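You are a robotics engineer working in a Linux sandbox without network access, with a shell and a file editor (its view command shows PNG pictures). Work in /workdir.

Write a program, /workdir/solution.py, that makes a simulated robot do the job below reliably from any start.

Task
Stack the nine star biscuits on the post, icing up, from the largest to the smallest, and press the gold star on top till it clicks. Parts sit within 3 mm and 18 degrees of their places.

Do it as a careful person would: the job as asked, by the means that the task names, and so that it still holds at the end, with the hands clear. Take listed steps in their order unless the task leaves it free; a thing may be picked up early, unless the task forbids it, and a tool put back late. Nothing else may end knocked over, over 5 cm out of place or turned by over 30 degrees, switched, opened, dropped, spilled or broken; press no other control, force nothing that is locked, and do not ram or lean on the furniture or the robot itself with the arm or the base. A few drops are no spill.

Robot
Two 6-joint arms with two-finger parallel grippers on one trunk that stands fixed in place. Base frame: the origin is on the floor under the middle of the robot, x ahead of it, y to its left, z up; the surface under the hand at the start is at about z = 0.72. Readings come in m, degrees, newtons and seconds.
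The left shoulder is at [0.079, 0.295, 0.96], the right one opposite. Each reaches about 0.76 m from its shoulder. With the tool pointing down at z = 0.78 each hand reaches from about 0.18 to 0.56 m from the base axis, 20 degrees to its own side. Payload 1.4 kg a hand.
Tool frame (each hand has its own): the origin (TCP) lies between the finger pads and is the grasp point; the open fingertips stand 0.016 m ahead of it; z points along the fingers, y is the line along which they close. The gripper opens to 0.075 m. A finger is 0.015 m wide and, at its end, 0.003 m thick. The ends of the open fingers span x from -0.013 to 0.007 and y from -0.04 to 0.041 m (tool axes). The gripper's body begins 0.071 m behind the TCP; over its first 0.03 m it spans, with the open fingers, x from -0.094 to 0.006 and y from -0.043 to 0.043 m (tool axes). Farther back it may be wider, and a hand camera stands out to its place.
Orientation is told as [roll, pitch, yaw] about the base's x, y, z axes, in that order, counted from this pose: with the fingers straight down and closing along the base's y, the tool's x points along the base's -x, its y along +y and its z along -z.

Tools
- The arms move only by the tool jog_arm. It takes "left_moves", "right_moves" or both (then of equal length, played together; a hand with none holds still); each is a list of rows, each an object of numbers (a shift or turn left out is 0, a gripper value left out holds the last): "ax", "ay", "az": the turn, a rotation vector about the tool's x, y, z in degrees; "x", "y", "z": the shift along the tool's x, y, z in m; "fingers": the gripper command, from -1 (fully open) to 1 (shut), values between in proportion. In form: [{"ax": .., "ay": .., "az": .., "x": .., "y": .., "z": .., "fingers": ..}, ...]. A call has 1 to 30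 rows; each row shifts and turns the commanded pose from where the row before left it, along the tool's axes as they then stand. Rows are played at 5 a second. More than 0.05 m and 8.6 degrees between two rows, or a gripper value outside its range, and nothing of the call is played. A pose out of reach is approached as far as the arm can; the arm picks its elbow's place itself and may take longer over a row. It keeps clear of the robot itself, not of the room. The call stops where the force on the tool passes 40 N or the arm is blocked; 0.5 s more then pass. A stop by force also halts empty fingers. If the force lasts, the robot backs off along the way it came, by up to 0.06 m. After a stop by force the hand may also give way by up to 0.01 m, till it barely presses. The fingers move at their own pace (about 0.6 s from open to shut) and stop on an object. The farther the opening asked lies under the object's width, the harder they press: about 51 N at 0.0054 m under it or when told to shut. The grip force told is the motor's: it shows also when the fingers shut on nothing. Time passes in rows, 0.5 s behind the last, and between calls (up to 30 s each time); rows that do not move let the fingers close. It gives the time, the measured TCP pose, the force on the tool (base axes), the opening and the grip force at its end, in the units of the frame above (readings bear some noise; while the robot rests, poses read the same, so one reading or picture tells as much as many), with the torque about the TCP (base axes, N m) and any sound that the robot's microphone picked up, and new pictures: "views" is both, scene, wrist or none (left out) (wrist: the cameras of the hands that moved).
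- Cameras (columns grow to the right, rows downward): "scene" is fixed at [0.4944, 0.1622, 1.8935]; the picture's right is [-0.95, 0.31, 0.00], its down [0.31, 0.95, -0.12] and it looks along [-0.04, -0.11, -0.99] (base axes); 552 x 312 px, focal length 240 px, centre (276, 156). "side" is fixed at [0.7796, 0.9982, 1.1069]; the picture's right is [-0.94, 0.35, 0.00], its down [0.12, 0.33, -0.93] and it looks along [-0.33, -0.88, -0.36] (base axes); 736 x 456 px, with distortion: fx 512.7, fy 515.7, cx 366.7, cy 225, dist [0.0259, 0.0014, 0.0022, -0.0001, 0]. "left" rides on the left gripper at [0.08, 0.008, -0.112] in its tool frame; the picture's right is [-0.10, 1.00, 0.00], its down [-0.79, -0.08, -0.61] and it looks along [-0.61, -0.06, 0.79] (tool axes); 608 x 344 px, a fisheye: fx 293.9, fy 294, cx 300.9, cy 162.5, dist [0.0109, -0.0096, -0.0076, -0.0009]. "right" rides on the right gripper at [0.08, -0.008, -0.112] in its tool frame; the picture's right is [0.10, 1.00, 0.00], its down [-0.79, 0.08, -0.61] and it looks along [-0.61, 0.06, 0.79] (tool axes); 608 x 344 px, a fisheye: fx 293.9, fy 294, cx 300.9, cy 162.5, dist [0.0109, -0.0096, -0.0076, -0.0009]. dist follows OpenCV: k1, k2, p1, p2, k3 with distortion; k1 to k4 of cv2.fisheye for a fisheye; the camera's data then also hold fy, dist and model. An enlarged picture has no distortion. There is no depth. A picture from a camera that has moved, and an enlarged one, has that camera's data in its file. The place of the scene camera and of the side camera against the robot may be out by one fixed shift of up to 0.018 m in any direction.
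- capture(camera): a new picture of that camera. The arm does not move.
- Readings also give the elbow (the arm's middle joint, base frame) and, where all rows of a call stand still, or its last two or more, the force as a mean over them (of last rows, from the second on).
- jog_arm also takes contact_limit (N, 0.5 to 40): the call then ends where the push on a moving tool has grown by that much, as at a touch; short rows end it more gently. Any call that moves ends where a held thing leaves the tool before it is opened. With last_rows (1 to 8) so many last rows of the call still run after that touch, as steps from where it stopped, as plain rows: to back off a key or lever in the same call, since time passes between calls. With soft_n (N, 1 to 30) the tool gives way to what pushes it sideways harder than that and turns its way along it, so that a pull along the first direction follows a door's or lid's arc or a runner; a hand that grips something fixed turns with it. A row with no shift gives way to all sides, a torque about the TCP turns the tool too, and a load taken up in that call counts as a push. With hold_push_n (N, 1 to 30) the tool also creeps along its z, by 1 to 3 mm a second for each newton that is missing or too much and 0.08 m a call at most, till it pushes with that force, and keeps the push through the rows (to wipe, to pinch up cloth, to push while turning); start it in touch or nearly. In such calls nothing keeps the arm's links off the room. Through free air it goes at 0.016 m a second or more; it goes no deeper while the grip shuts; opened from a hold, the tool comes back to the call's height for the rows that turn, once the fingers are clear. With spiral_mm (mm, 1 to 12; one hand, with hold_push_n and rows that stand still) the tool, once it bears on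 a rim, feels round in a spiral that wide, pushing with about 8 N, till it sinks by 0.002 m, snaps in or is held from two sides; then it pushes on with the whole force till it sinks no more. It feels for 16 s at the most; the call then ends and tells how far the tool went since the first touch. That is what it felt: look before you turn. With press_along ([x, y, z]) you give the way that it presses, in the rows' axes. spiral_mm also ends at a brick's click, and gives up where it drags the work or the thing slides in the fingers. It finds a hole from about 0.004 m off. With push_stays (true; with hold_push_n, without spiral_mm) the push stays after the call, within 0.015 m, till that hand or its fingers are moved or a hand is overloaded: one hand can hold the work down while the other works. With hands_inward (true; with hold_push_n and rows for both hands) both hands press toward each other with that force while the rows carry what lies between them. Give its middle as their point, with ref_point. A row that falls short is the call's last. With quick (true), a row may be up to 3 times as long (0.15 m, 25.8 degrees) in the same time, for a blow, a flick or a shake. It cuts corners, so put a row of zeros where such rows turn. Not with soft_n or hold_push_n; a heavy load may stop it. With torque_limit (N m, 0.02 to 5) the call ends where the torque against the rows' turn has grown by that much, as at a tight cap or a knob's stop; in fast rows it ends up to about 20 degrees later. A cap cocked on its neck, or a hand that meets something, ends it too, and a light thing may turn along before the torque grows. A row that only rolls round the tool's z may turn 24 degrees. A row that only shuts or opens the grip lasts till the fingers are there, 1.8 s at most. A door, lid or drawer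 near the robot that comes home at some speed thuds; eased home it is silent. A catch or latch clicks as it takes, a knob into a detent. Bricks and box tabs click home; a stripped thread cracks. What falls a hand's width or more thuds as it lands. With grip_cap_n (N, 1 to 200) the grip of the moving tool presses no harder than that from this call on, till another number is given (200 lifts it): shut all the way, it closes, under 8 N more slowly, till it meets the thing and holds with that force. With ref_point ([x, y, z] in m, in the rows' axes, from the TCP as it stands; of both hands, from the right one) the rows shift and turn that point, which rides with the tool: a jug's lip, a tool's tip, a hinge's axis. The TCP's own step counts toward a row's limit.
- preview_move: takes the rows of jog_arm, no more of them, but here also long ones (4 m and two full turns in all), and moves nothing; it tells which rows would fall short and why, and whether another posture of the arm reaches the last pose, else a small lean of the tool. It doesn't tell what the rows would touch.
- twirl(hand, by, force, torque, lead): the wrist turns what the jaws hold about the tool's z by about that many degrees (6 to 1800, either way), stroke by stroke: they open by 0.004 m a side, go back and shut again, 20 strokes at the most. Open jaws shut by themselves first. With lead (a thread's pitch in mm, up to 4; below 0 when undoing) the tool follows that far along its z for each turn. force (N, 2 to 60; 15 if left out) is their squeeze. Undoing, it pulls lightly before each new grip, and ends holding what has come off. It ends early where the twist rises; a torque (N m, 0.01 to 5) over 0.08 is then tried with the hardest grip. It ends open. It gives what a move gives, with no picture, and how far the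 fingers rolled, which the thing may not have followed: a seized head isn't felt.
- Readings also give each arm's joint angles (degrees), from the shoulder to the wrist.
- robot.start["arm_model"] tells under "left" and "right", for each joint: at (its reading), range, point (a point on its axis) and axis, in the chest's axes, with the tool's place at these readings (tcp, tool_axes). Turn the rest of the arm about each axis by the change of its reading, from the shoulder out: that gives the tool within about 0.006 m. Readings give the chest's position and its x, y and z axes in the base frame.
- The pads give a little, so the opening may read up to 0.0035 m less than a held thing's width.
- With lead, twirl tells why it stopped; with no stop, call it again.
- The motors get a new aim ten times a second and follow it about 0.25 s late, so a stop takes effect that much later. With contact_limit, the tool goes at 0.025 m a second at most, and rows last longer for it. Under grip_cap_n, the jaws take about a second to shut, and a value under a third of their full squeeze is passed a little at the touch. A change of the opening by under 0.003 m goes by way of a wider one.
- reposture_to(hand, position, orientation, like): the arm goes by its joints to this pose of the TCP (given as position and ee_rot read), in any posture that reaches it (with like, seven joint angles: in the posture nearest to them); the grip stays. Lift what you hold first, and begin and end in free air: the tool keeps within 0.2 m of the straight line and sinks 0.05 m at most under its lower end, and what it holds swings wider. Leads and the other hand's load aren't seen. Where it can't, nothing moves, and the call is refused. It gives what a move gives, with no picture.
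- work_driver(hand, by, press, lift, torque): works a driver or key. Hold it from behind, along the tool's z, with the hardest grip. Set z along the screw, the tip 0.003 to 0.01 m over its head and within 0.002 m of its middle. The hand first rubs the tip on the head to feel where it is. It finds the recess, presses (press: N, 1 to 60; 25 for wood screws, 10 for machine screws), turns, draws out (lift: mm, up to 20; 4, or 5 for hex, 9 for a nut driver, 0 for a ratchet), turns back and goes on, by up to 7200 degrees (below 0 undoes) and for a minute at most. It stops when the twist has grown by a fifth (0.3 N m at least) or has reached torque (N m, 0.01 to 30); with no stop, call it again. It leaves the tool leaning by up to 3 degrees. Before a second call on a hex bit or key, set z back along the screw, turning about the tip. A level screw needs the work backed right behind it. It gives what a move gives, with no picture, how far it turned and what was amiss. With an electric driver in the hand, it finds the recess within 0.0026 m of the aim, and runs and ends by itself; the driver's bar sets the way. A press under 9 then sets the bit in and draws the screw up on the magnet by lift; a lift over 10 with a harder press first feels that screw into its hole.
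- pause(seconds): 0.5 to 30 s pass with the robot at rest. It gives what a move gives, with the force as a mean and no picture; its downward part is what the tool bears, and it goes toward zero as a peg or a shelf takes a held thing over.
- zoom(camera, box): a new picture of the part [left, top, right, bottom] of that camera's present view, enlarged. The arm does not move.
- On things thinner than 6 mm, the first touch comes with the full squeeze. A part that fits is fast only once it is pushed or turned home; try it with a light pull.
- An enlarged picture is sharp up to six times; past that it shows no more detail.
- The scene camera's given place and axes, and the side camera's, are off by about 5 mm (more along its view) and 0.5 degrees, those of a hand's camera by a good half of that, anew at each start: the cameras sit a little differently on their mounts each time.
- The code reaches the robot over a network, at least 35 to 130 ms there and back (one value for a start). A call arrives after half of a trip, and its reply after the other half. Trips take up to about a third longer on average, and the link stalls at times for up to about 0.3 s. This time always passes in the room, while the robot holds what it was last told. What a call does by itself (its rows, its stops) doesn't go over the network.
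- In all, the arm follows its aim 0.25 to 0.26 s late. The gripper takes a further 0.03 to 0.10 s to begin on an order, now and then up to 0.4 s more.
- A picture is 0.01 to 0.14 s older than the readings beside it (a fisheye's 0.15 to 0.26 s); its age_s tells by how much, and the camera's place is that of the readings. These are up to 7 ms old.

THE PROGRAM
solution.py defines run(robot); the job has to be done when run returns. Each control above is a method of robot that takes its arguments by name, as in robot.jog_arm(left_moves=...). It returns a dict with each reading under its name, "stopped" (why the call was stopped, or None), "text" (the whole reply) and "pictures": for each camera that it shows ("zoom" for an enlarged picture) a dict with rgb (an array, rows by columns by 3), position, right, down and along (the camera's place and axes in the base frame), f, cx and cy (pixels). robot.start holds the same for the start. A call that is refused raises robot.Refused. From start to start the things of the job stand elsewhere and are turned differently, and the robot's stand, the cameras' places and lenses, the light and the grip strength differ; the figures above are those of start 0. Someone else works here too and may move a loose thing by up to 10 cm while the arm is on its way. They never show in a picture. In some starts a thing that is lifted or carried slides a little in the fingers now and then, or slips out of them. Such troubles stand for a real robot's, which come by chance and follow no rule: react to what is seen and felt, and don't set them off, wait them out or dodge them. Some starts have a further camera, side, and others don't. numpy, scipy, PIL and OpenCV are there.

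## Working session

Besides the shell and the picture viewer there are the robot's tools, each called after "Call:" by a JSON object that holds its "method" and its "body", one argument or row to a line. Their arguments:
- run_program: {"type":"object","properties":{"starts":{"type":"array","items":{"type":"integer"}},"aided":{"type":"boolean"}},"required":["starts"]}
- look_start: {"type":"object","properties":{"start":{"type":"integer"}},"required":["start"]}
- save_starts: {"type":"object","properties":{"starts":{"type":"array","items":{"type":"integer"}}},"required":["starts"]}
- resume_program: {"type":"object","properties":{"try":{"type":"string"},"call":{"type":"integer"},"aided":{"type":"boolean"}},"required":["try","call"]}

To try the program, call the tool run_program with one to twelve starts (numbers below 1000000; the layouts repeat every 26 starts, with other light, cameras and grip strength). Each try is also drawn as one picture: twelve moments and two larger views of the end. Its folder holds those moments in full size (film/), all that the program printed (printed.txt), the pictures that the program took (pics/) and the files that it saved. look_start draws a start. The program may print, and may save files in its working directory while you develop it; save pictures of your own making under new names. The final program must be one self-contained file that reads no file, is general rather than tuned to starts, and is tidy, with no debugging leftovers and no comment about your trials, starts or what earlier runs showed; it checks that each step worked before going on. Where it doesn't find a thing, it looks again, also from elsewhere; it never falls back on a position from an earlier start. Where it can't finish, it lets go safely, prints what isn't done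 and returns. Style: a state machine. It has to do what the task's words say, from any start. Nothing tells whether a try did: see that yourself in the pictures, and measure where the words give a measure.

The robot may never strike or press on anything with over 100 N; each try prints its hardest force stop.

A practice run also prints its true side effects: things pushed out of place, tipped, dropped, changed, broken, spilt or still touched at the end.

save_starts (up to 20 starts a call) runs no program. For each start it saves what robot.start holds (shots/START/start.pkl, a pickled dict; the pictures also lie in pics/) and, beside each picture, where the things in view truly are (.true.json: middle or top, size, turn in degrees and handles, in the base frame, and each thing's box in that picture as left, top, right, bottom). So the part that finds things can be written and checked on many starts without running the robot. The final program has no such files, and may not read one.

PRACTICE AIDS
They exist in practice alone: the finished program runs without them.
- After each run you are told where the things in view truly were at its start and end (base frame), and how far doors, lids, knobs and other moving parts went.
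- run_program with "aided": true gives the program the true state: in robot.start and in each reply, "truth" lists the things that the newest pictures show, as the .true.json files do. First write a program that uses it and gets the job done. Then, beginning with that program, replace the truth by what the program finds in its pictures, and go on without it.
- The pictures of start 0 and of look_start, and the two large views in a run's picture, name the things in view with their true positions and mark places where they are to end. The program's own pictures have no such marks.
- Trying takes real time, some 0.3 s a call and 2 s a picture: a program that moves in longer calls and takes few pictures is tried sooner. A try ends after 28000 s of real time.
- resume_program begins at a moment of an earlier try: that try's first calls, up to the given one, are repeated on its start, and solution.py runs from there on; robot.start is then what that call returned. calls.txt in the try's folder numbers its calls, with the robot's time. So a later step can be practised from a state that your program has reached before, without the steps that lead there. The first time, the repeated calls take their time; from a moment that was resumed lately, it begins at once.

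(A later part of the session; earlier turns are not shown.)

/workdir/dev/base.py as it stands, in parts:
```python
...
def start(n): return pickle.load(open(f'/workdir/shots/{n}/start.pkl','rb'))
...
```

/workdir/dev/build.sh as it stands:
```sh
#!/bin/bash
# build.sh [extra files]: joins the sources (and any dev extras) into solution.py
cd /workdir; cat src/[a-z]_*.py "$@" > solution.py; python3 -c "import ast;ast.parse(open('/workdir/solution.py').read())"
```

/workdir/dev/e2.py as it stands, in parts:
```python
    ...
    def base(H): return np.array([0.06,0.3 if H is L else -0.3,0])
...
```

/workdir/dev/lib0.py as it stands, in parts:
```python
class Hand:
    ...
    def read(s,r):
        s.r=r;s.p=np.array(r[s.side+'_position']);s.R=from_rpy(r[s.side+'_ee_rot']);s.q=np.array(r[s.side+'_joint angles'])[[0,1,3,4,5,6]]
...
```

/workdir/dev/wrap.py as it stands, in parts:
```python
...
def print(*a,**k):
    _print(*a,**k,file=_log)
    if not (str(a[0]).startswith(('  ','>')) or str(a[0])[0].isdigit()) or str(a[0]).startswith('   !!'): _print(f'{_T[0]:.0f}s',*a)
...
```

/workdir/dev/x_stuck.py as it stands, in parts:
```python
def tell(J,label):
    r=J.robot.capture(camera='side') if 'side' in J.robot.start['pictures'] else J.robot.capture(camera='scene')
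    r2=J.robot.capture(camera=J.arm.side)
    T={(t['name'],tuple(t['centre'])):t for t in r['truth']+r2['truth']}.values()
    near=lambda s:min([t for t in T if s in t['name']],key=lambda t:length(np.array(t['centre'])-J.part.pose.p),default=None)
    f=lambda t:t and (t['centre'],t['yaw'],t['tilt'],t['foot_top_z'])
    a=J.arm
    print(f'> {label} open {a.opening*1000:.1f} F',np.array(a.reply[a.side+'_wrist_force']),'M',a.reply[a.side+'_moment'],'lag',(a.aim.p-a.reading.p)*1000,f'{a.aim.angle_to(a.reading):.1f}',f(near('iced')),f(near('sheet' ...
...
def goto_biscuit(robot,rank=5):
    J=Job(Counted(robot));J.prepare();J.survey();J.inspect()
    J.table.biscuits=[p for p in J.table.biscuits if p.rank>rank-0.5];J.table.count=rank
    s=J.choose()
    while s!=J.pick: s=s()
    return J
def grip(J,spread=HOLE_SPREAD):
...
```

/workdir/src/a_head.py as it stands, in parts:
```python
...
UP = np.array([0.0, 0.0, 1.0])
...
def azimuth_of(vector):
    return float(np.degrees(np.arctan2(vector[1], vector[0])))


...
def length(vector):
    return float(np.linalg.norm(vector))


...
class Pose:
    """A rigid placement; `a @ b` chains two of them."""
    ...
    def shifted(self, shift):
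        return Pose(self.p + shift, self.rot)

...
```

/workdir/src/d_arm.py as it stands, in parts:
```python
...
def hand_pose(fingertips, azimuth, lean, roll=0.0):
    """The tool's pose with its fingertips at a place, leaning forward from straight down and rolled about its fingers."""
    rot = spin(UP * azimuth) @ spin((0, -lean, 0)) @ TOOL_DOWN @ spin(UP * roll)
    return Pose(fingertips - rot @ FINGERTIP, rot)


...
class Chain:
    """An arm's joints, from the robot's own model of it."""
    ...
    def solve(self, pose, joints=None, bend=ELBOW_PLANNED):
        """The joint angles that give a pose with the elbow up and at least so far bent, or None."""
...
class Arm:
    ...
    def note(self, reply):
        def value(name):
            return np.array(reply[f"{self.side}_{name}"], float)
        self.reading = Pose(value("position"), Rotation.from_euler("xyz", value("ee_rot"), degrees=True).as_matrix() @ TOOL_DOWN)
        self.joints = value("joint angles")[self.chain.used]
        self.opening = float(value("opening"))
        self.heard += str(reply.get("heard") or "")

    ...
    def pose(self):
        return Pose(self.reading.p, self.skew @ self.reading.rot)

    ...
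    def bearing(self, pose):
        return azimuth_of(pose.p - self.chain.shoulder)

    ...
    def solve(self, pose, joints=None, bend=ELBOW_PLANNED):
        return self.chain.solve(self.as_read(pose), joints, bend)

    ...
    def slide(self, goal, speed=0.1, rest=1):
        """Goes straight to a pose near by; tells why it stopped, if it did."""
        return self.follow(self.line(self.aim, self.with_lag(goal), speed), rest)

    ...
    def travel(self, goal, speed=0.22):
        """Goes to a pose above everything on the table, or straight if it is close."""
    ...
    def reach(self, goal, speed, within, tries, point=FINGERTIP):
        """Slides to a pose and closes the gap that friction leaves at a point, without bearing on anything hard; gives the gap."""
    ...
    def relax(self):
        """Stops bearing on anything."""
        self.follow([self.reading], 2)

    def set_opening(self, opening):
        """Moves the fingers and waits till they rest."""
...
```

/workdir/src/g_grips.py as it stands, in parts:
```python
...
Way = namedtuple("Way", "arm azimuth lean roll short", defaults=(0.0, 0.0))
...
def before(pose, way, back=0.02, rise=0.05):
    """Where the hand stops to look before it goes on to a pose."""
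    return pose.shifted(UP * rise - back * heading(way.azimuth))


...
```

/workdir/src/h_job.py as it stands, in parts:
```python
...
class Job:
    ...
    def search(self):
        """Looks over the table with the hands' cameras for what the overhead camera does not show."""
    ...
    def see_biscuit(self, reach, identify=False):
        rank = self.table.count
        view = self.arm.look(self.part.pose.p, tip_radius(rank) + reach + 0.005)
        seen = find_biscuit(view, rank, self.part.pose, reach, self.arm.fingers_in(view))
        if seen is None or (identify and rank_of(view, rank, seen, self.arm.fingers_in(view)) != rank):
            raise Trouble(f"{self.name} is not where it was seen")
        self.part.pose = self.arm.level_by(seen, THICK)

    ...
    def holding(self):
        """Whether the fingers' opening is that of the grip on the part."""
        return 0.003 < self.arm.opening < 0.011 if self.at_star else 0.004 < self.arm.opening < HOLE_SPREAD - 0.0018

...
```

```bash
cd /workdir; grep "^>\|!!" runs/029_start60/log.txt
```

```text
   !! None stopped in row 3 (left hand): the force on the tool passed its limit at 40 N (the readings are from after the stop); the commanded pose is now the measured one
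> press 199 2 z 1.3 open 0.0 F [-0.8 -0.2  2.4] M [0.02, -0.04, -0.01] lag [-6.3 -3.  -5.2] 1.5 ([0.368, 0.48, 0.731], 49.0, 0, [0.725, 0.737]) ([0.493, 0.451, 0.724], -71.0, 0, [0.72, 0.729])
   !! None stopped in row 3 (left hand): the force on the tool passed its limit at 40 N (the readings are from after the stop); the commanded pose is now the measured one
   !! None stopped in row 3 (left hand): the force on the tool passed its limit at 40 N (the readings are from after the stop); the commanded pose is now the measured one
> press 199 5 z 1.9 open 0.0 F [-0.1 -0.4  0.3] M [0.02, 0.0, 0.02] lag [0. 0. 0.] 0.0 ([0.368, 0.48, 0.731], 49.0, 0, [0.725, 0.737]) ([0.493, 0.451, 0.724], -71.0, 0, [0.72, 0.729])
   !! None stopped in row 3 (left hand): the force on the tool passed its limit at 40 N (the readings are from after the stop); the commanded pose is now the measured one
> press 199 8 z 0.9 open 0.0 F [1.  0.  2.4] M [-0.01, 0.01, 0.01] lag [-8.2 -4.8 -5.1] 1.9 ([0.368, 0.48, 0.731], 49.0, 0, [0.725, 0.737]) ([0.493, 0.451, 0.724], -71.0, 0, [0.72, 0.729])
   !! None stopped in row 2 (left hand): the force on the tool passed its limit at 40 N (the readings are from after the stop); the commanded pose is now the measured one
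> press 199 11 z 0.9 open 0.0 F [0.5 0.6 2.3] M [0.03, -0.04, -0.02] lag [-8.8 -4.9 -5.3] 2.1 ([0.368, 0.481, 0.731], 49.0, 0, [0.724, 0.737]) ([0.493, 0.451, 0.724], -71.0, 0, [0.72, 0.729])
> up open 0.0 F [ 0.2 -0.1 -0.5] M [-0.01, -0.03, 0.0] lag [2.  1.4 4. ] 0.7 ([0.368, 0.481, 0.731], 49.0, 0, [0.724, 0.737]) ([0.493, 0.451, 0.724], -71.0, 0, [0.72, 0.729])
> press 139 2 z 0.6 open 0.0 F [-0.1  1.3  7.3] M [0.02, 0.05, -0.01] lag [-12.1  -8.2 -14.1] 3.1 ([0.369, 0.481, 0.73], 49.0, 0, [0.724, 0.737]) ([0.493, 0.451, 0.724], -71.0, 0, [0.72, 0.729])
> press 139 5 z -1.1 open 0.0 F [-0.7 -0.8 18.4] M [-0.12, 0.02, -0.02] lag [-36.  -22.7 -30.8] 8.6 ([0.369, 0.481, 0.73], 49.0, 0, [0.724, 0.737]) ([0.493, 0.451, 0.724], -71.0, 0, [0.72, 0.729])
> up open 0.0 F [ 0.  -0.9 -0.8] M [0.02, 0.01, -0.01] lag [4.4 2.5 5.4] 0.7 ([0.369, 0.481, 0.73], 49.0, 1, [0.724, 0.737]) ([0.493, 0.451, 0.724], -71.0, 0, [0.72, 0.729])
> press 259 2 z 0.1 open 0.0 F [-0.3 -0.9  6.5] M [-0.01, 0.02, -0.03] lag [-12.1  -5.9 -13.4] 2.9 ([0.369, 0.481, 0.73], 49.0, 1, [0.724, 0.737]) ([0.493, 0.451, 0.724], -71.0, 0, [0.72, 0.729])
> press 259 5 z -1.4 open 0.0 F [-2.4 -2.2 20.2] M [-0.06, 0.01, 0.01] lag [-33.9 -18.5 -30.1] 7.7 ([0.369, 0.481, 0.73], 49.0, 0, [0.724, 0.736]) ([0.493, 0.451, 0.724], -71.0, 0, [0.72, 0.729])
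> up open 0.0 F [-0.2  0.2 -0.5] M [0.03, 0.02, 0.0] lag [4.  3.3 2.9] 0.7 ([0.369, 0.481, 0.73], 49.0, 0, [0.724, 0.736]) ([0.493, 0.451, 0.724], -71.0, 0, [0.72, 0.729])
   !! None stopped in row 2 (left hand): the force on the tool passed its limit at 40 N (the readings are from after the stop); the commanded pose is now the measured one
> press 199 2 z 0.9 open 0.0 F [1.1 0.  2.2] M [-0.06, 0.01, -0.02] lag [-4.4 -2.7 -5.6] 1.0 ([0.369, 0.481, 0.73], 49.0, 0, [0.724, 0.736]) ([0.493, 0.451, 0.724], -71.0, 0, [0.72, 0.729])
   !! None stopped in row 3 (left hand): the force on the tool passed its limit at 40 N (the readings are from after the stop); the commanded pose is now the measured one
   !! None stopped in row 3 (left hand): the force on the tool passed its limit at 40 N (the readings are from after the stop); the commanded pose is now the measured one
> press 199 5 z 1.3 open 0.0 F [-0.2 -0.2 -1.3] M [-0.03, -0.02, 0.0] lag [0. 0. 0.] 0.0 ([0.369, 0.481, 0.73], 49.0, 0, [0.724, 0.736]) ([0.493, 0.451, 0.724], -71.0, 0, [0.72, 0.729])
   !! None stopped in row 3 (left hand): the force on the tool passed its limit at 40 N (the readings are from after the stop); the commanded pose is now the measured one
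> press 199 8 z 1.4 open 0.0 F [-0.4 -0.4 -0.1] M [0.01, 0.01, 0.0] lag [0. 0. 0.] 0.0 ([0.369, 0.481, 0.73], 49.0, 0, [0.724, 0.736]) ([0.493, 0.451, 0.724], -71.0, 0, [0.72, 0.729])
> press 199 11 z -0.4 open 0.0 F [-0.9  0.3 10.8] M [-0.04, 0.04, 0.01] lag [-18.8 -11.  -16.2] 4.5 ([0.369, 0.481, 0.73], 49.0, 0, [0.724, 0.736]) ([0.493, 0.451, 0.724], -71.0, 0, [0.72, 0.729])
> up open 0.0 F [-0.1  0.7 -0.3] M [0.01, 0.0, 0.01] lag [4.1 1.7 3.3] 1.0 ([0.369, 0.481, 0.73], 49.0, 0, [0.724, 0.736]) ([0.493, 0.451, 0.724], -71.0, 0, [0.72, 0.729])
```

```bash
cd /workdir; ls runs | tr '\n' ' '; echo; ls dev; grep -l -i "crack\|broke\|snap" runs/0[01]*/printed.txt | tr '\n' ' '; echo; for f in $(grep -l -i "crack\|broke" runs/0[01]*/printed.txt); do echo "== $f"; grep -i -B3 -A1 "crack\|broke" $f | cut -c1-220 | head -14; done | head -110
```

```text
002_start1 004_start1 005_start1 006_start1 007_start1 008_start1 009_start1 010_start1 011_start1 012_start1 013_start1 014_start1 015_start1 016_start1 017_start1 018_start1 019_start18 020_start1 020_start19 020_start2 020_start7 021_start2 022_start0 022_start1 022_start21 023_start15 023_start19 023_start2 023_start5 023_start9 024_start26 024_start27 025_start28 025_start31 025_start35 025_start40 025_start45 025_start52 026_start32 026_start36 026_start54 026_start57 026_start66 026_start71 027_start55 027_start56 027_start59 027_start60 027_start61 027_start63 027_start64 027_start65 027_start67 027_start68 027_start69 027_start70 028_start60 029_start60 
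base.py
build.sh
cal.py
cal1.py
cal2.py
cal3.py
e1.py
e10.py
e11.py
e2.py
e3.py
e4.py
e5.py
e6.py
e7.py
e8.py
e9.py
geo1.py
kin.py
lib0.py
m.png
m1.png
m2.png
mont.py
showlog.py
summ.py
wrap.py
x1.py
x2.py
x3.py
x4.py
x_stuck.py
runs/014_start1/printed.txt runs/015_start1/printed.txt runs/016_start1/printed.txt 
== runs/014_start1/printed.txt
7 notch 30 want -4.0 -10.5 tip [ -4.1  -0.4 -10.6] -> [ -3.9  -0.2 -10.6] open 0.0467 g 3.3
    lifted 0.0001 0.1 [  0.3   0.  -28.4] [ 0.1 -0.   0.1] rise 29
    [(10, 0.0001, 0.0, '')]
0 tips 40 broke at touch [-25.2  -0.5  -7.3] 0.0482 0.0
3 notch 22 want -5.0 -9.0 tip [-4.5  0.4 -9. ] -> [-4.8 -0.2 -9.7] open 0.0633 g 6.3
== runs/015_start1/printed.txt
0 tips 42 tip [-24.6   0.1  -6. ] -> [-24.7  -2.   -5.8] rear s 13.7 r-rn 8.9 [(0.0, 56.3), 'BROKE']
3 not found
--
4 notch 0 tip [ 5.5 -0.6  2.8] -> [ 6.9 -0.7  3.3] rear s -18.4 r-rn -1.4 [(42.1, 0.0), (42.0, 0.0)]
    lifted 0.0 41.7 [ -0.6  -2.8 -12.7] [-6.  -1.5  2.3] rise 14 None
    lifted 0.0 41.7 [  1.7  -3.8 -38.1] [-6.4 -1.6  2.3] rise 40 None
2 tips 40 tip [-22.1   0.2  -5.5] -> [-15.5   2.5   4.7] rear s -2.3 r-rn -0.5 [(4.3, 50.7), (0.0, 37.7), 'BROKE']
6 not found
== runs/016_start1/printed.txt
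0 40 tip [-49.8  -0.1 -10.9] -> [-49.1   0.3 -10.5] 62.3>62.0:0.0N(1.2s) 62.0>62.0:0.0N(1.0s) 61.7>62.0:0.2N(1.0s) 61.4>62.0:0.0N(1.0s) 61.1>62.0:0.0N(1.0s) 60.8>62.0:0.3N(1.0s) 60.5>60.8:2.8N(1.7s) 60.2>60.8:2.5N(1.0s) 
3 40 tip [-39.4  -0.  -11.1] -> [-36.3   3.   -8.3] 49.9>49.7:0.2N(1.2s) 49.6>49.7:0.1N(1.0s) 49.3>49.7:0.0N(1.0s) 49.0>49.7:0.1N(1.0s) 48.7>48.5:1.3N(1.5s) 48.4>48.5:1.0N(1.0s) 48.1>48.5:1.8N(5.8s) 47.8>48.5:1.7N(1.0s) 
7 40 tip [-23.7   0.7  -9.9] -> [-25.1  -0.8 -10.8] 33.3>33.0:0.0N(1.2s) 33.0>33.0:0.0N(1.0s) 32.7>33.0:0.1N(1.0s) 32.4>33.0:0.0N(1.0s) 32.1>33.0:0.1N(1.0s) 31.8>33.0:0.1N(1.0s) 31.5>31.7:3.1N(1.5s)
    lifted 0.0317 2.5 [0.3 0.3 0.1] [0.  0.  0.5] rise 11 None
    lifted 0.0317 2.9 [ 0.3  1.1 -0.1] [0.4 0.2 0.6] rise 40 None
    31.2>31.7:2.9N(1.0s) 30.9>30.8:0.1N(1.1s) BROKE
2 40 tip [-41.8   0.3 -10.1] -> [-41.3  -0.1  -9.5] 54.0>54.0:0.0N(1.2s) 53.7>54.0:0.1N(1.0s) 53.4>54.0:0.2N(1.0s) 53.1>54.0:0.0N(1.0s) 52.8>53.0:0.0N(1.5s) 52.5>53.0:0.1N(1.0s) 52.2>53.0:0.0N(1.0s) 51.9>53.0:0.1N(1.0s) 
6 40 tip [-27.3   0.4  -9.5] -> [-26.2   2.1  -9.8] 37.5>37.3:0.1N(1.2s) 37.2>37.3:0.0N(1.0s) 36.9>37.3:0.0N(1.0s) 36.6>37.3:0.1N(1.0s) 36.3>36.1:1.3N(1.5s) 36.0>36.1:0.6N(1.0s) 35.7>38.4:0.0N(1.7s) BROKE
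8 40 tip [-20.3  -0.6  -9.6] -> [-17.    0.6  -7.7] 29.2>28.9:0.1N(1.2s) 28.9>28.9:0.0N(1.0s) 28.6>28.9:0.1N(1.0s) 28.3>28.9:0.1N(1.0s) 28.0>28.9:0.0N(1.0s) 27.7>28.9:0.1N(1.0s) 27.4>27.7:2.7N(1.5s) 27.1>27.7:2.6N(1.0s) 
```

```bash
cd /workdir; cat > dev/x1.py <<'E'
def run(robot):
    J=goto_biscuit(robot);a=J.arm;b=J.arms[1]
    b.set_opening(0.0)
    P=np.array([0.436,0.322,0.724]);w=Way(b,b.bearing(Pose(P)),50);gb=hand_pose(P,w.azimuth,w.lean)
    print('> solve',b.solve(gb))
    b.travel(before(gb,w,0.02,0.05))
    g=grip(J);tell(J,'gripped');base=a.aim
    def hold(n):
        for i in range(n):
            b.slide(Pose(np.r_[gb.p[:2],b.pose.p[2]-0.006],gb.rot),0.03)
        print('> right',(b.pose.p-gb.p)*1000,'F',b.reply['right_wrist_force'],'lag',(b.aim.p-b.reading.p)*1000,b.joints)
    b.reach(gb.shifted(UP*0.012),0.05,0.003,2);hold(7)
    for k in range(4):
        for i in range(3):
            a.slide(Pose(np.r_[g.p[:2],a.pose.p[2]+0.005],g.rot),0.03);tell(J,f'lift {(a.pose.p[2]-g.p[2])*1000:.1f}')
            if a.pose.p[2]-g.p[2]>0.008: break
        hold(3);tell(J,f'held {(a.pose.p[2]-g.p[2])*1000:.1f}')
    b.relax();tell(J,'relaxed');b.slide(before(b.pose,w,0.03,0.05))
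    a.slide(g,0.03);a.set_opening(0.002);a.slide(g.shifted(UP*0.05));tell(J,'end')
E
dev/build.sh dev/wrap.py dev/x_stuck.py dev/x1.py
```

```text
(no output)
```

Call:
{"method": "run_program", "body": {
  "starts": [60],
  "aided": true
}}

```text
start 60: the program crashed; ended at 31 s after 25 calls; force stops 0; side effects: none; picture: runs/030_start60/film.png
truly, at the start (base frame, m): iced star biscuit middle [0.633, -0.053, 0.73], turned 103.0 degrees; iced star biscuit middle [0.534, 0.509, 0.73], turned -160.0 degrees; iced star biscuit middle [0.566, 0.372, 0.73], turned -52.0 degrees; iced star biscuit middle [0.635, -0.216, 0.73], turned -64.0 degrees; iced star biscuit middle [0.508, -0.267, 0.73], turned -59.0 degrees; iced star biscuit middle [0.368, 0.48, 0.731], turned 49.0 degrees; iced star biscuit middle [0.634, 0.178, 0.726], turned -150.0 degrees; iced star biscuit middle [0.492, -0.063, 0.726], turned -40.0 degrees; iced star biscuit middle [0.34, 0.095, 0.726], turned 54.0 degrees; gold star finial middle [0.381, -0.144, 0.743], turned 87.0 degrees; biscuit tree stand middle [0.47, 0.13, 0.79], turned -90.0 degrees; baking sheet middle [0.603, -0.164, 0.724], turned -111.0 degrees; baking sheet middle [0.493, 0.451, 0.724], turned -71.0 degrees
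truly, at the end (base frame, m): iced star biscuit middle [0.633, -0.053, 0.73], turned 103.0 degrees; iced star biscuit middle [0.534, 0.509, 0.73], turned -160.0 degrees; iced star biscuit middle [0.566, 0.372, 0.73], turned -52.0 degrees; iced star biscuit middle [0.635, -0.216, 0.73], turned -64.0 degrees; iced star biscuit middle [0.508, -0.267, 0.73], turned -59.0 degrees; iced star biscuit middle [0.368, 0.48, 0.731], turned 49.0 degrees; iced star biscuit middle [0.634, 0.178, 0.726], turned -150.0 degrees; iced star biscuit middle [0.492, -0.063, 0.726], turned -40.0 degrees; iced star biscuit middle [0.34, 0.095, 0.726], turned 54.0 degrees; gold star finial middle [0.381, -0.144, 0.743], turned 87.0 degrees; baking sheet middle [0.493, 0.451, 0.724], turned -71.0 degrees; biscuit tree stand middle [0.47, 0.13, 0.79], turned -90.0 degrees
Traceback (most recent call last):
  File "solution.py", line 1678, in run
    b.travel(before(gb,w,0.02,0.05))
    ~~~~~~~~^^^^^^^^^^^^^^^^^^^^^^^^
  File "solution.py", line 648, in travel
    raise Trouble(f"the {self.side} arm cannot reach there")
<run_path>.Trouble: the right arm cannot reach there
```

```bash
cd /workdir; grep "^>\|!!" $(ls -d runs/*_start60 | tail -1)/log.txt | cut -c1-230
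```

```text
> solve None
```

```bash
cd /workdir; cat > /tmp/r1.py <<'E'
exec(open('/workdir/dev/base.py').read())
S=start(8);c=Chain(S,'right')
for lean in (30,40,46,50,54,58,62):
    best=None
    for s in np.arange(0,0.2,0.005):
        P=np.array([0.451,0.235,0.724])+s*np.array([-0.326,0.946,0])+0.012*np.array([0.946,0.326,0])
        g=hand_pose(P,azimuth_of(P-c.shoulder),lean)
        if c.solve(g) is not None: best=(round(s,3),P,round(length((P-c.shoulder)[:2]),3),(g((0.08,0,-0.114))[2]-0.72)*1000)
    print(lean,best)
E
python3 /tmp/r1.py
```

```text
30 None
40 None
46 (np.float64(0.005), array([0.5, 0.2, 0.7]), 0.675, np.float64(41.64991477488045))
50 (np.float64(0.025), array([0.5, 0.3, 0.7]), 0.687, np.float64(31.48793602294098))
54 (np.float64(0.05), array([0.4, 0.3, 0.7]), 0.702, np.float64(21.192038809775383))
58 (np.float64(0.065), array([0.4, 0.3, 0.7]), 0.711, np.float64(10.812383711666262))
62 (np.float64(0.085), array([0.4, 0.3, 0.7]), 0.724, np.float64(0.3995393648923429))
```

```bash
cd /workdir; cat > dev/x1.py <<'E'
def run(robot):
    J=goto_biscuit(robot);a=J.arm
    for k in range(4):
        g=grip(J);tell(J,'gripped')
        for i in range(3): a.slide(g.shifted(UP*0.012),0.03)
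        tell(J,'lifted')
        for i in range(5):
            a.note(robot.pause(seconds=30));tell(J,f'{k} {i*30+30}s')
            if not J.holding(): break
        a.reach(g,0.02,0.001,3);a.set_opening(0.002);a.slide(g.shifted(UP*0.03));tell(J,'down');J.see_biscuit(0.03)
E
dev/build.sh dev/wrap.py dev/x_stuck.py dev/x1.py
```

```text
(no output)
```

Call:
{"method": "run_program", "body": {
  "starts": [60],
  "aided": true
}}

```text
start 60: the program ran to its end; ended at 654 s after 165 calls; force stops 0; side effects: none; picture: runs/031_start60/film.png
truly, at the start (base frame, m): iced star biscuit middle [0.633, -0.053, 0.73], turned 103.0 degrees; iced star biscuit middle [0.534, 0.509, 0.73], turned -160.0 degrees; iced star biscuit middle [0.566, 0.372, 0.73], turned -52.0 degrees; iced star biscuit middle [0.635, -0.216, 0.73], turned -64.0 degrees; iced star biscuit middle [0.508, -0.267, 0.73], turned -59.0 degrees; iced star biscuit middle [0.368, 0.48, 0.731], turned 49.0 degrees; iced star biscuit middle [0.634, 0.178, 0.726], turned -150.0 degrees; iced star biscuit middle [0.492, -0.063, 0.726], turned -40.0 degrees; iced star biscuit middle [0.34, 0.095, 0.726], turned 54.0 degrees; gold star finial middle [0.381, -0.144, 0.743], turned 87.0 degrees; biscuit tree stand middle [0.47, 0.13, 0.79], turned -90.0 degrees; baking sheet middle [0.603, -0.164, 0.724], turned -111.0 degrees; baking sheet middle [0.493, 0.451, 0.724], turned -71.0 degrees
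truly, at the end (base frame, m): iced star biscuit middle [0.633, -0.053, 0.73], turned 103.0 degrees; iced star biscuit middle [0.523, 0.502, 0.73], turned -159.0 degrees; iced star biscuit middle [0.558, 0.366, 0.73], turned -51.0 degrees; iced star biscuit middle [0.635, -0.216, 0.73], turned -64.0 degrees; iced star biscuit middle [0.508, -0.267, 0.73], turned -59.0 degrees; iced star biscuit middle [0.36, 0.473, 0.732], turned 49.0 degrees; iced star biscuit middle [0.634, 0.178, 0.726], turned -150.0 degrees; iced star biscuit middle [0.492, -0.063, 0.726], turned -40.0 degrees; iced star biscuit middle [0.34, 0.095, 0.726], turned 54.0 degrees; gold star finial middle [0.381, -0.144, 0.743], turned 87.0 degrees; baking sheet middle [0.484, 0.444, 0.724], turned -71.0 degrees; biscuit tree stand middle [0.47, 0.13, 0.79], turned -90.0 degrees
```

```bash
cd /workdir; grep "^>\|!!" $(ls -d runs/*_start60 | tail -1)/log.txt | sed 's/M \[[^]]*\]//' | cut -c1-230
```

```text
> gripped open 6.8 F [-0.8 -1.3  3.6]  lag [-1.6 -0.8 -3.5] 0.8 ([0.37, 0.481, 0.731], 49.0, 0, [0.725, 0.737]) ([0.494, 0.452, 0.724], -71.0, 0, [0.72, 0.729])
> lifted open 6.8 F [ 0.  -0.2 -3.8]  lag [14.1  6.4 11. ] 3.6 ([0.363, 0.478, 0.738], 49.0, 2, [0.731, 0.746]) ([0.488, 0.449, 0.728], -71.0, 2, [0.72, 0.736])
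> 0 30s open 7.0 F [-0.3  0.3 -2. ]  lag [13.2  6.  10.2] 3.3 ([0.364, 0.479, 0.739], 49.0, 2, [0.731, 0.746]) ([0.488, 0.449, 0.728], -71.0, 2, [0.72, 0.737])
> 0 60s open 7.2 F [ 0.2 -0.3 -1.7]  lag [12.7  5.7  9.6] 3.2 ([0.365, 0.48, 0.739], 49.0, 2, [0.731, 0.747]) ([0.489, 0.449, 0.728], -71.0, 2, [0.72, 0.737])
> 0 90s open 7.2 F [-0.7  0.9 -1.5]  lag [12.2  5.5  9.2] 3.1 ([0.365, 0.48, 0.739], 49.0, 2, [0.731, 0.747]) ([0.489, 0.449, 0.728], -71.0, 2, [0.72, 0.737])
> 0 120s open 7.8 F [-0.6  0.5 -2.5]  lag [11.8  5.5  9.1] 3.0 ([0.366, 0.48, 0.738], 49.0, 2, [0.731, 0.746]) ([0.49, 0.45, 0.728], -71.0, 2, [0.72, 0.736])
> 0 150s open 7.8 F [-0.4 -0.4 -1.5]  lag [11.6  5.5  8.9] 3.0 ([0.366, 0.48, 0.739], 49.0, 2, [0.731, 0.746]) ([0.49, 0.45, 0.728], -71.0, 2, [0.72, 0.736])
> down open 2.0 F [-0.1 -0.4  0. ]  lag [-0.2 -2.6  1. ] 0.7 ([0.365, 0.48, 0.731], 49.0, 0, [0.725, 0.738]) ([0.49, 0.45, 0.724], -71.0, 0, [0.72, 0.729])
> gripped open 6.4 F [-0.9  0.3 -0.2]  lag [-2.6 -3.3 -3.5] 0.6 ([0.367, 0.481, 0.731], 49.0, 0, [0.725, 0.738]) ([0.491, 0.45, 0.724], -71.0, 0, [0.72, 0.729])
> lifted open 7.2 F [-0.7 -0.6 -2.6]  lag [14.1  5.6  9.5] 3.5 ([0.364, 0.478, 0.739], 49.0, 2, [0.731, 0.746]) ([0.489, 0.447, 0.728], -71.0, 2, [0.72, 0.736])
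> 1 30s open 7.8 F [-0.6 -0.4 -1.4]  lag [13.3  5.4  9.1] 3.4 ([0.365, 0.478, 0.738], 49.0, 2, [0.731, 0.746]) ([0.489, 0.448, 0.728], -71.0, 2, [0.72, 0.736])
> 1 60s open 7.8 F [-0.2 -0.3 -2.3]  lag [12.9  5.3  8.9] 3.3 ([0.365, 0.478, 0.738], 49.0, 2, [0.731, 0.746]) ([0.49, 0.448, 0.728], -71.0, 2, [0.72, 0.736])
> 1 90s open 7.8 F [-0.3 -0.2 -2.4]  lag [12.7  5.1  8.8] 3.3 ([0.366, 0.478, 0.738], 49.0, 2, [0.731, 0.746]) ([0.49, 0.448, 0.728], -71.0, 2, [0.72, 0.736])
> 1 120s open 7.8 F [ 0.  -1.1 -1.8]  lag [12.5  5.   8.7] 3.2 ([0.366, 0.478, 0.739], 49.0, 2, [0.731, 0.746]) ([0.49, 0.448, 0.728], -71.0, 2, [0.72, 0.736])
> 1 150s open 7.8 F [-0.8  0.7 -0.9]  lag [12.3  4.9  8.6] 3.2 ([0.366, 0.478, 0.739], 49.0, 2, [0.731, 0.746]) ([0.49, 0.448, 0.728], -71.0, 2, [0.72, 0.736])
> down open 2.0 F [-0.5  0.  -0.9]  lag [ 1.3 -0.2  2.7] 0.2 ([0.366, 0.478, 0.732], 49.0, 0, [0.725, 0.738]) ([0.49, 0.448, 0.724], -71.0, 0, [0.72, 0.729])
> gripped open 6.4 F [-1.2 -0.2  1.3]  lag [-1.5 -3.4 -3. ] 1.0 ([0.367, 0.479, 0.732], 49.0, 0, [0.725, 0.738]) ([0.491, 0.448, 0.724], -71.0, 0, [0.72, 0.729])
> lifted open 7.2 F [ 0.1  0.1 -2.8]  lag [14.5  5.7 10.8] 3.6 ([0.364, 0.476, 0.739], 49.0, 2, [0.731, 0.746]) ([0.488, 0.446, 0.728], -71.0, 2, [0.72, 0.736])
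> 2 30s open 7.8 F [-0.7  0.  -2.5]  lag [14.1  5.6 10.5] 3.5 ([0.364, 0.476, 0.738], 49.0, 2, [0.731, 0.746]) ([0.488, 0.446, 0.728], -71.0, 2, [0.72, 0.735])
> 2 60s open 7.8 F [ 0.1 -0.9 -1.7]  lag [13.8  5.4 10. ] 3.4 ([0.364, 0.476, 0.738], 49.0, 2, [0.731, 0.746]) ([0.489, 0.446, 0.728], -71.0, 2, [0.72, 0.736])
> 2 90s open 7.8 F [-1.3 -0.8 -2.3]  lag [13.5  5.3  9.8] 3.3 ([0.365, 0.476, 0.739], 49.0, 2, [0.731, 0.746]) ([0.489, 0.446, 0.728], -71.0, 2, [0.72, 0.736])
> 2 120s open 7.8 F [ 0.1 -1.2 -2.2]  lag [13.3  5.2  9.6] 3.3 ([0.365, 0.476, 0.739], 49.0, 2, [0.731, 0.746]) ([0.489, 0.446, 0.728], -71.0, 2, [0.72, 0.736])
> 2 150s open 7.8 F [-0.6  0.6 -2.2]  lag [12.9  5.3  9.4] 3.2 ([0.365, 0.476, 0.739], 49.0, 2, [0.731, 0.747]) ([0.49, 0.446, 0.728], -71.0, 2, [0.72, 0.736])
> down open 1.8 F [-0.6  0.2 -0.8]  lag [ 1.9 -0.2  2.8] 0.4 ([0.365, 0.476, 0.732], 49.0, 0, [0.726, 0.739]) ([0.49, 0.446, 0.724], -71.0, 0, [0.72, 0.729])
> gripped open 6.4 F [0.6 0.7 1.4]  lag [-1.6 -1.4 -1.7] 0.4 ([0.366, 0.476, 0.732], 49.0, 0, [0.726, 0.739]) ([0.491, 0.446, 0.724], -71.0, 0, [0.72, 0.729])
> lifted open 6.8 F [-0.6 -0.8 -1.3]  lag [12.7  4.7  7.5] 3.3 ([0.361, 0.473, 0.739], 49.0, 2, [0.731, 0.747]) ([0.486, 0.443, 0.728], -71.0, 2, [0.72, 0.736])
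> 3 30s open 7.0 F [-0.8  0.  -0.6]  lag [12.4  4.5  7.5] 3.3 ([0.362, 0.473, 0.738], 49.0, 2, [0.731, 0.746]) ([0.486, 0.443, 0.728], -71.0, 2, [0.72, 0.735])
> 3 60s open 7.2 F [ 0.7 -0.2 -2.1]  lag [12.2  4.2  7.5] 3.2 ([0.362, 0.473, 0.738], 49.0, 2, [0.731, 0.745]) ([0.486, 0.443, 0.727], -71.0, 1, [0.72, 0.735])
> 3 90s open 10.0 F [ 0.1  1.1 -0.9]  lag [4.1 1.  2.5] 1.0 ([0.362, 0.474, 0.732], 49.0, 1, [0.726, 0.739]) ([0.487, 0.444, 0.724], -71.0, 0, [0.72, 0.729])
> down open 1.8 F [-0.9 -0.5 -0.1]  lag [-1.1  0.2  0.5] 0.2 ([0.36, 0.473, 0.732], 49.0, 1, [0.726, 0.739]) ([0.484, 0.444, 0.724], -71.0, 0, [0.72, 0.729])
```

```bash
cd /workdir; cat > /tmp/p4.py <<'E'
import pickle,sys,re,numpy as np,glob
from scipy.spatial.transform import Rotation as R
np.set_printoptions(precision=1,suppress=True,linewidth=200)
rows=[];free=[]
for d in sorted(glob.glob('/workdir/runs/02[67]_*')):
    M,_=pickle.load(open(d+'/moves.pkl','rb'))
    L=open(d+'/log.txt').read().splitlines()
    ev=[(float(l.split('s ')[0]),l.split()[1],l) for l in L if re.match(r'\d+s \w+ k=',l)]
    for i,(t,n,l) in enumerate(ev):
        az=float(re.search(r'az=(-?\d+)',l)[1]);Z=R.from_euler('z',-az,degrees=True).as_matrix()
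        if n=='carry' and ev[i-1][1]=='pick':
            k=max(j for j,m in enumerate(M) if m[1]<=t+0.5);m,p=M[k],M[k-1]
            lag=Z@(m[2]-m[4])*1000;rl=Z@np.degrees(R.from_matrix(m[3]@m[5].T).as_rotvec())
            rows.append(('60' in d and 'k=5' in l,m[7][2],*lag,rl[1],*(Z@(m[4]-p[4])*1000)))
        if n=='thread':
            for m in M:
                if t+1<m[1]<ev[i+1][0]-3: free.append((m[7][2],*(Z@(m[2]-m[4])*1000),(Z@np.degrees(R.from_matrix(m[3]@m[5].T).as_rotvec()))[1]))
A=np.array(rows,float);print('Fz lagx lagy lagz pitchlag dx dy dz');print(A[A[:,0]==1,1:]);F=A[A[:,0]==0,1:];print(len(F));print(np.percentile(F,[0,2,10,50,90,98,100],axis=0))
print(len(free));print(np.percentile(free,[0,2,10,50,90,98,100],axis=0))
E
python3 /tmp/p4.py
```

```text
Fz lagx lagy lagz pitchlag dx dy dz
[[ -3.2   6.   -2.9   5.2  -1.5 -12.3   3.1  19.1]
 [ -2.9   5.1  -3.3   5.1  -1.8 -11.4   3.   20.1]
 [ -2.3   4.4  -2.7   5.   -1.3 -10.7   3.   20.6]
 [ -1.1   3.6  -2.4   4.4  -1.3  -9.4   2.   21.2]
 [ -3.2   3.   -2.6   3.3  -1.   -9.2   2.5  21.9]
 [  0.3   0.2  -1.8   0.9   0.2  -6.5   0.4  25.5]
 [ -2.3  -1.2  -4.8   3.7   0.3  -5.2   3.7  23.2]]
158
[[ -2.7  -3.2  -3.8  -0.5  -1.2 -13.1  -4.1  13. ]
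 [ -2.   -2.3  -2.7   1.   -0.9 -10.3  -3.   16.9]
 [ -1.5  -1.3  -1.6   1.6  -0.7  -8.4  -1.8  19.3]
 [ -0.9   0.3  -0.    3.7  -0.4  -6.5   0.1  22.3]
 [ -0.1   1.7   1.6   6.5  -0.   -4.6   1.8  24.6]
 [  0.2   2.7   2.5   8.6   0.2  -3.9   3.2  25.3]
 [  0.7   3.9   2.7  11.5   0.4  -2.9   4.6  26.3]]
614
[[-2.  -2.3 -5.3 -6.3 -1.7]
 [-1.4 -1.6 -2.6 -4.2 -1. ]
 [-0.9 -0.2 -1.6 -2.6 -0.7]
 [-0.2  1.6 -0.1  0.2 -0.2]
 [ 0.6  3.3  1.6  3.2  0.2]
 [ 1.   4.3  2.7  6.3  0.4]
 [ 2.3  5.9  4.3  9.9  0.6]]
```

```bash
cd /workdir; ls; ls src dev; wc -l src/*.py; cat dev/build.sh; cat dev/wrap.py
```

```text
dev
pics
runs
shots
solution.py
src
start0
dev:
base.py
build.sh
cal.py
cal1.py
cal2.py
cal3.py
e1.py
e10.py
e11.py
e2.py
e3.py
e4.py
e5.py
e6.py
e7.py
e8.py
e9.py
geo1.py
kin.py
lib0.py
m.png
m1.png
m2.png
mont.py
showlog.py
summ.py
wrap.py
x1.py
x2.py
x3.py
x4.py
x_stuck.py

src:
a_head.py
b_parts.py
c_vision.py
d_arm.py
e_see.py
f_table.py
g_grips.py
h_job.py
  103 src/a_head.py
   79 src/b_parts.py
  255 src/c_vision.py
  296 src/d_arm.py
  169 src/e_see.py
  108 src/f_table.py
  137 src/g_grips.py
  423 src/h_job.py
 1570 total
#!/bin/bash
# build.sh [extra files]: joins the sources (and any dev extras) into solution.py
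cd /workdir; cat src/[a-z]_*.py "$@" > solution.py; python3 -c "import ast;ast.parse(open('/workdir/solution.py').read())"


# ---- development only
_log=open('log.txt','w',buffering=1);_print=print
def print(*a,**k):
    _print(*a,**k,file=_log)
    if not (str(a[0]).startswith(('  ','>')) or str(a[0])[0].isdigit()) or str(a[0]).startswith('   !!'): _print(f'{_T[0]:.0f}s',*a)
import pickle,functools,time as _time
np.set_printoptions(precision=1,suppress=True,linewidth=220)
LOG=[];_fit=fit;_fits=[];_T=[0.0]
def fit(*a,**k):
    r=_fit(*a,**k);_fits.append((a[1],r));return r
def _wrapfind(name):
    f=globals()[name]
    def g(view,*a,**k):
        _fits.clear();r0=r=f(view,*a,**k)
        if isinstance(r,Fit): r=r.pose
        parts,best=max(_fits,key=lambda x:x[1].shares[0]*x[1].points[0]*len(x[0])) if _fits else ([],Fit(Pose()))
        n=len(LOG);im=view.rgb[...,::-1].copy()
        for o,*_ in parts:
            for u in view.project(best.pose(o(view,best.pose)[0])): cv2.circle(im,(int(u[0]),int(u[1])),0,(255,0,255),-1)
        cv2.putText(im,f'{n} {name} {np.round(best.shares,2).tolist()} {"ok" if r is not None else "NONE"}',(3,im.shape[0]-8),0,0.6,(0,255,255),2)
        cv2.imwrite(f'ov_{n:03d}.jpg',im)
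        enc=lambda x:('P',x.p,x.rot) if isinstance(x,Pose) else x
        LOG.append(dict(name=name,png=cv2.imencode('.png',view.rgb)[1],pose=enc(view.pose),f=view.f,centre=view.centre,a=[enc(x) for x in a],k=k,r=enc(r)))
        pickle.dump(LOG[-1],open(f'look_{n:03d}.pkl','wb'))
        guess=[x for x in a if isinstance(x,Pose)][0]
        off=Pose(UP*POST_TOP) if name in('fit_stand','find_pin') else Pose()
        d=f'{((r@off).p-(guess@off).p)*1000} {turn_of(r.rot@guess.rot.T)}' if isinstance(r,Pose) else r*1000 if isinstance(r,np.ndarray) else r
        print(f'   [{n}] {name.split("_")[1]} {np.round(best.shares,2).tolist()} {int(best.points[0])} {d}')
        return r0
    globals()[name]=g
for _n in ('find_biscuit','find_held_biscuit','fit_stand','find_pin','post_yaw','post_aside','find_star'): _wrapfind(_n)
_note=Arm.note
def _n2(self,reply):
    _note(self,reply);_T[0]=reply.get('t',0);self.reply=reply
    if reply.get('heard') or reply.get('stopped'): print('   !!',reply.get('heard'),reply.get('stopped'))
Arm.note=_n2
_settle=Arm.reach
def _s2(self,goal,speed,within,tries,point=FINGERTIP):
    n=len(MOVES);r=_settle(self,goal,speed,within,tries,point)
    if within<0.002: print('   settle',len(MOVES)-n-1,f'{r*1000:.1f}',(goal(point)-self.pose(point))*1000,f'{self.pose.angle_to(goal):.1f}')
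    return r
Arm.reach=_s2
_cal=Arm.calibrate
def _c2(self):
    m=self.mount.p;r=_cal(self);print('   calibrate',self.side,r,(self.mount.p-m)*1000);return r
Arm.calibrate=_c2
def _wrapstate(name):
    f=getattr(Job,name)
    @functools.wraps(f)
    def g(self):
        if name not in('choose',): print(f'{_T[0]:.0f}s {name} k={self.table.count} {self.arm.side} az={self.way.azimuth:.0f} lean={self.way.lean} r{self.way.roll:.0f} s{self.way.short*1000:.0f} open={self.arm.opening*1000:.1f} calls={CALLS[0]}')
        r=f(self)
        if name=='survey': print('   stand',self.table.stand and self.table.stand.p*1000,'ranks',[float(round(p.rank,2)) for p in self.table.biscuits],'bare',[(round(p.area*1e6),round(p.glow,2),p.pose.p[:2].round(2).tolist()) for p in self.table.bare if p.area<0.007 and p.glow>0.2])
        return r
    setattr(Job,name,g)
for _n in [n for n in 'verify leave prepare scout crown admire relocate survey search inspect choose approach pull pick carry thread check free choose_star approach_star pick_star carry_star set_star press finish recover give_up put_back'.split() if hasattr(Job,n)]: _wrapstate(_n)
CALLS=[0]
class Counted:
    def __init__(s,r): s._r=r;s.start=r.start;s.Refused=r.Refused
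    def __getattr__(s,n):
        f=getattr(s._r,n)
        def g(**k):
            CALLS[0]+=1;return f(**k)
        return g
MOVES=[];_fo=Arm.follow
def _fo2(self,aims,rest=1):
    r=_fo(self,aims,rest);MOVES.append((self.side,_T[0],self.aim.p,self.aim.rot,self.reading.p,self.reading.rot,self.joints,self.reply[self.side+'_wrist_force'],rest,len(aims)));return r
Arm.follow=_fo2
def _trace(J,g):
    a=J.arm;print('     at',spin(-UP*J.way.azimuth)@(a.pose.p-g.p)*1000,'lag',spin(-UP*J.way.azimuth)@(a.aim.p-a.reading.p)*1000,'F',a.force,a.joints[1:4])
Job.trace=_trace
def run(robot):
    try: Job(Counted(robot)).run();print('end',_T[0],CALLS[0])
    finally: pickle.dump((MOVES,{k:v for k,v in robot.start.items() if k!='pictures'}),open('moves.pkl','wb'))
```

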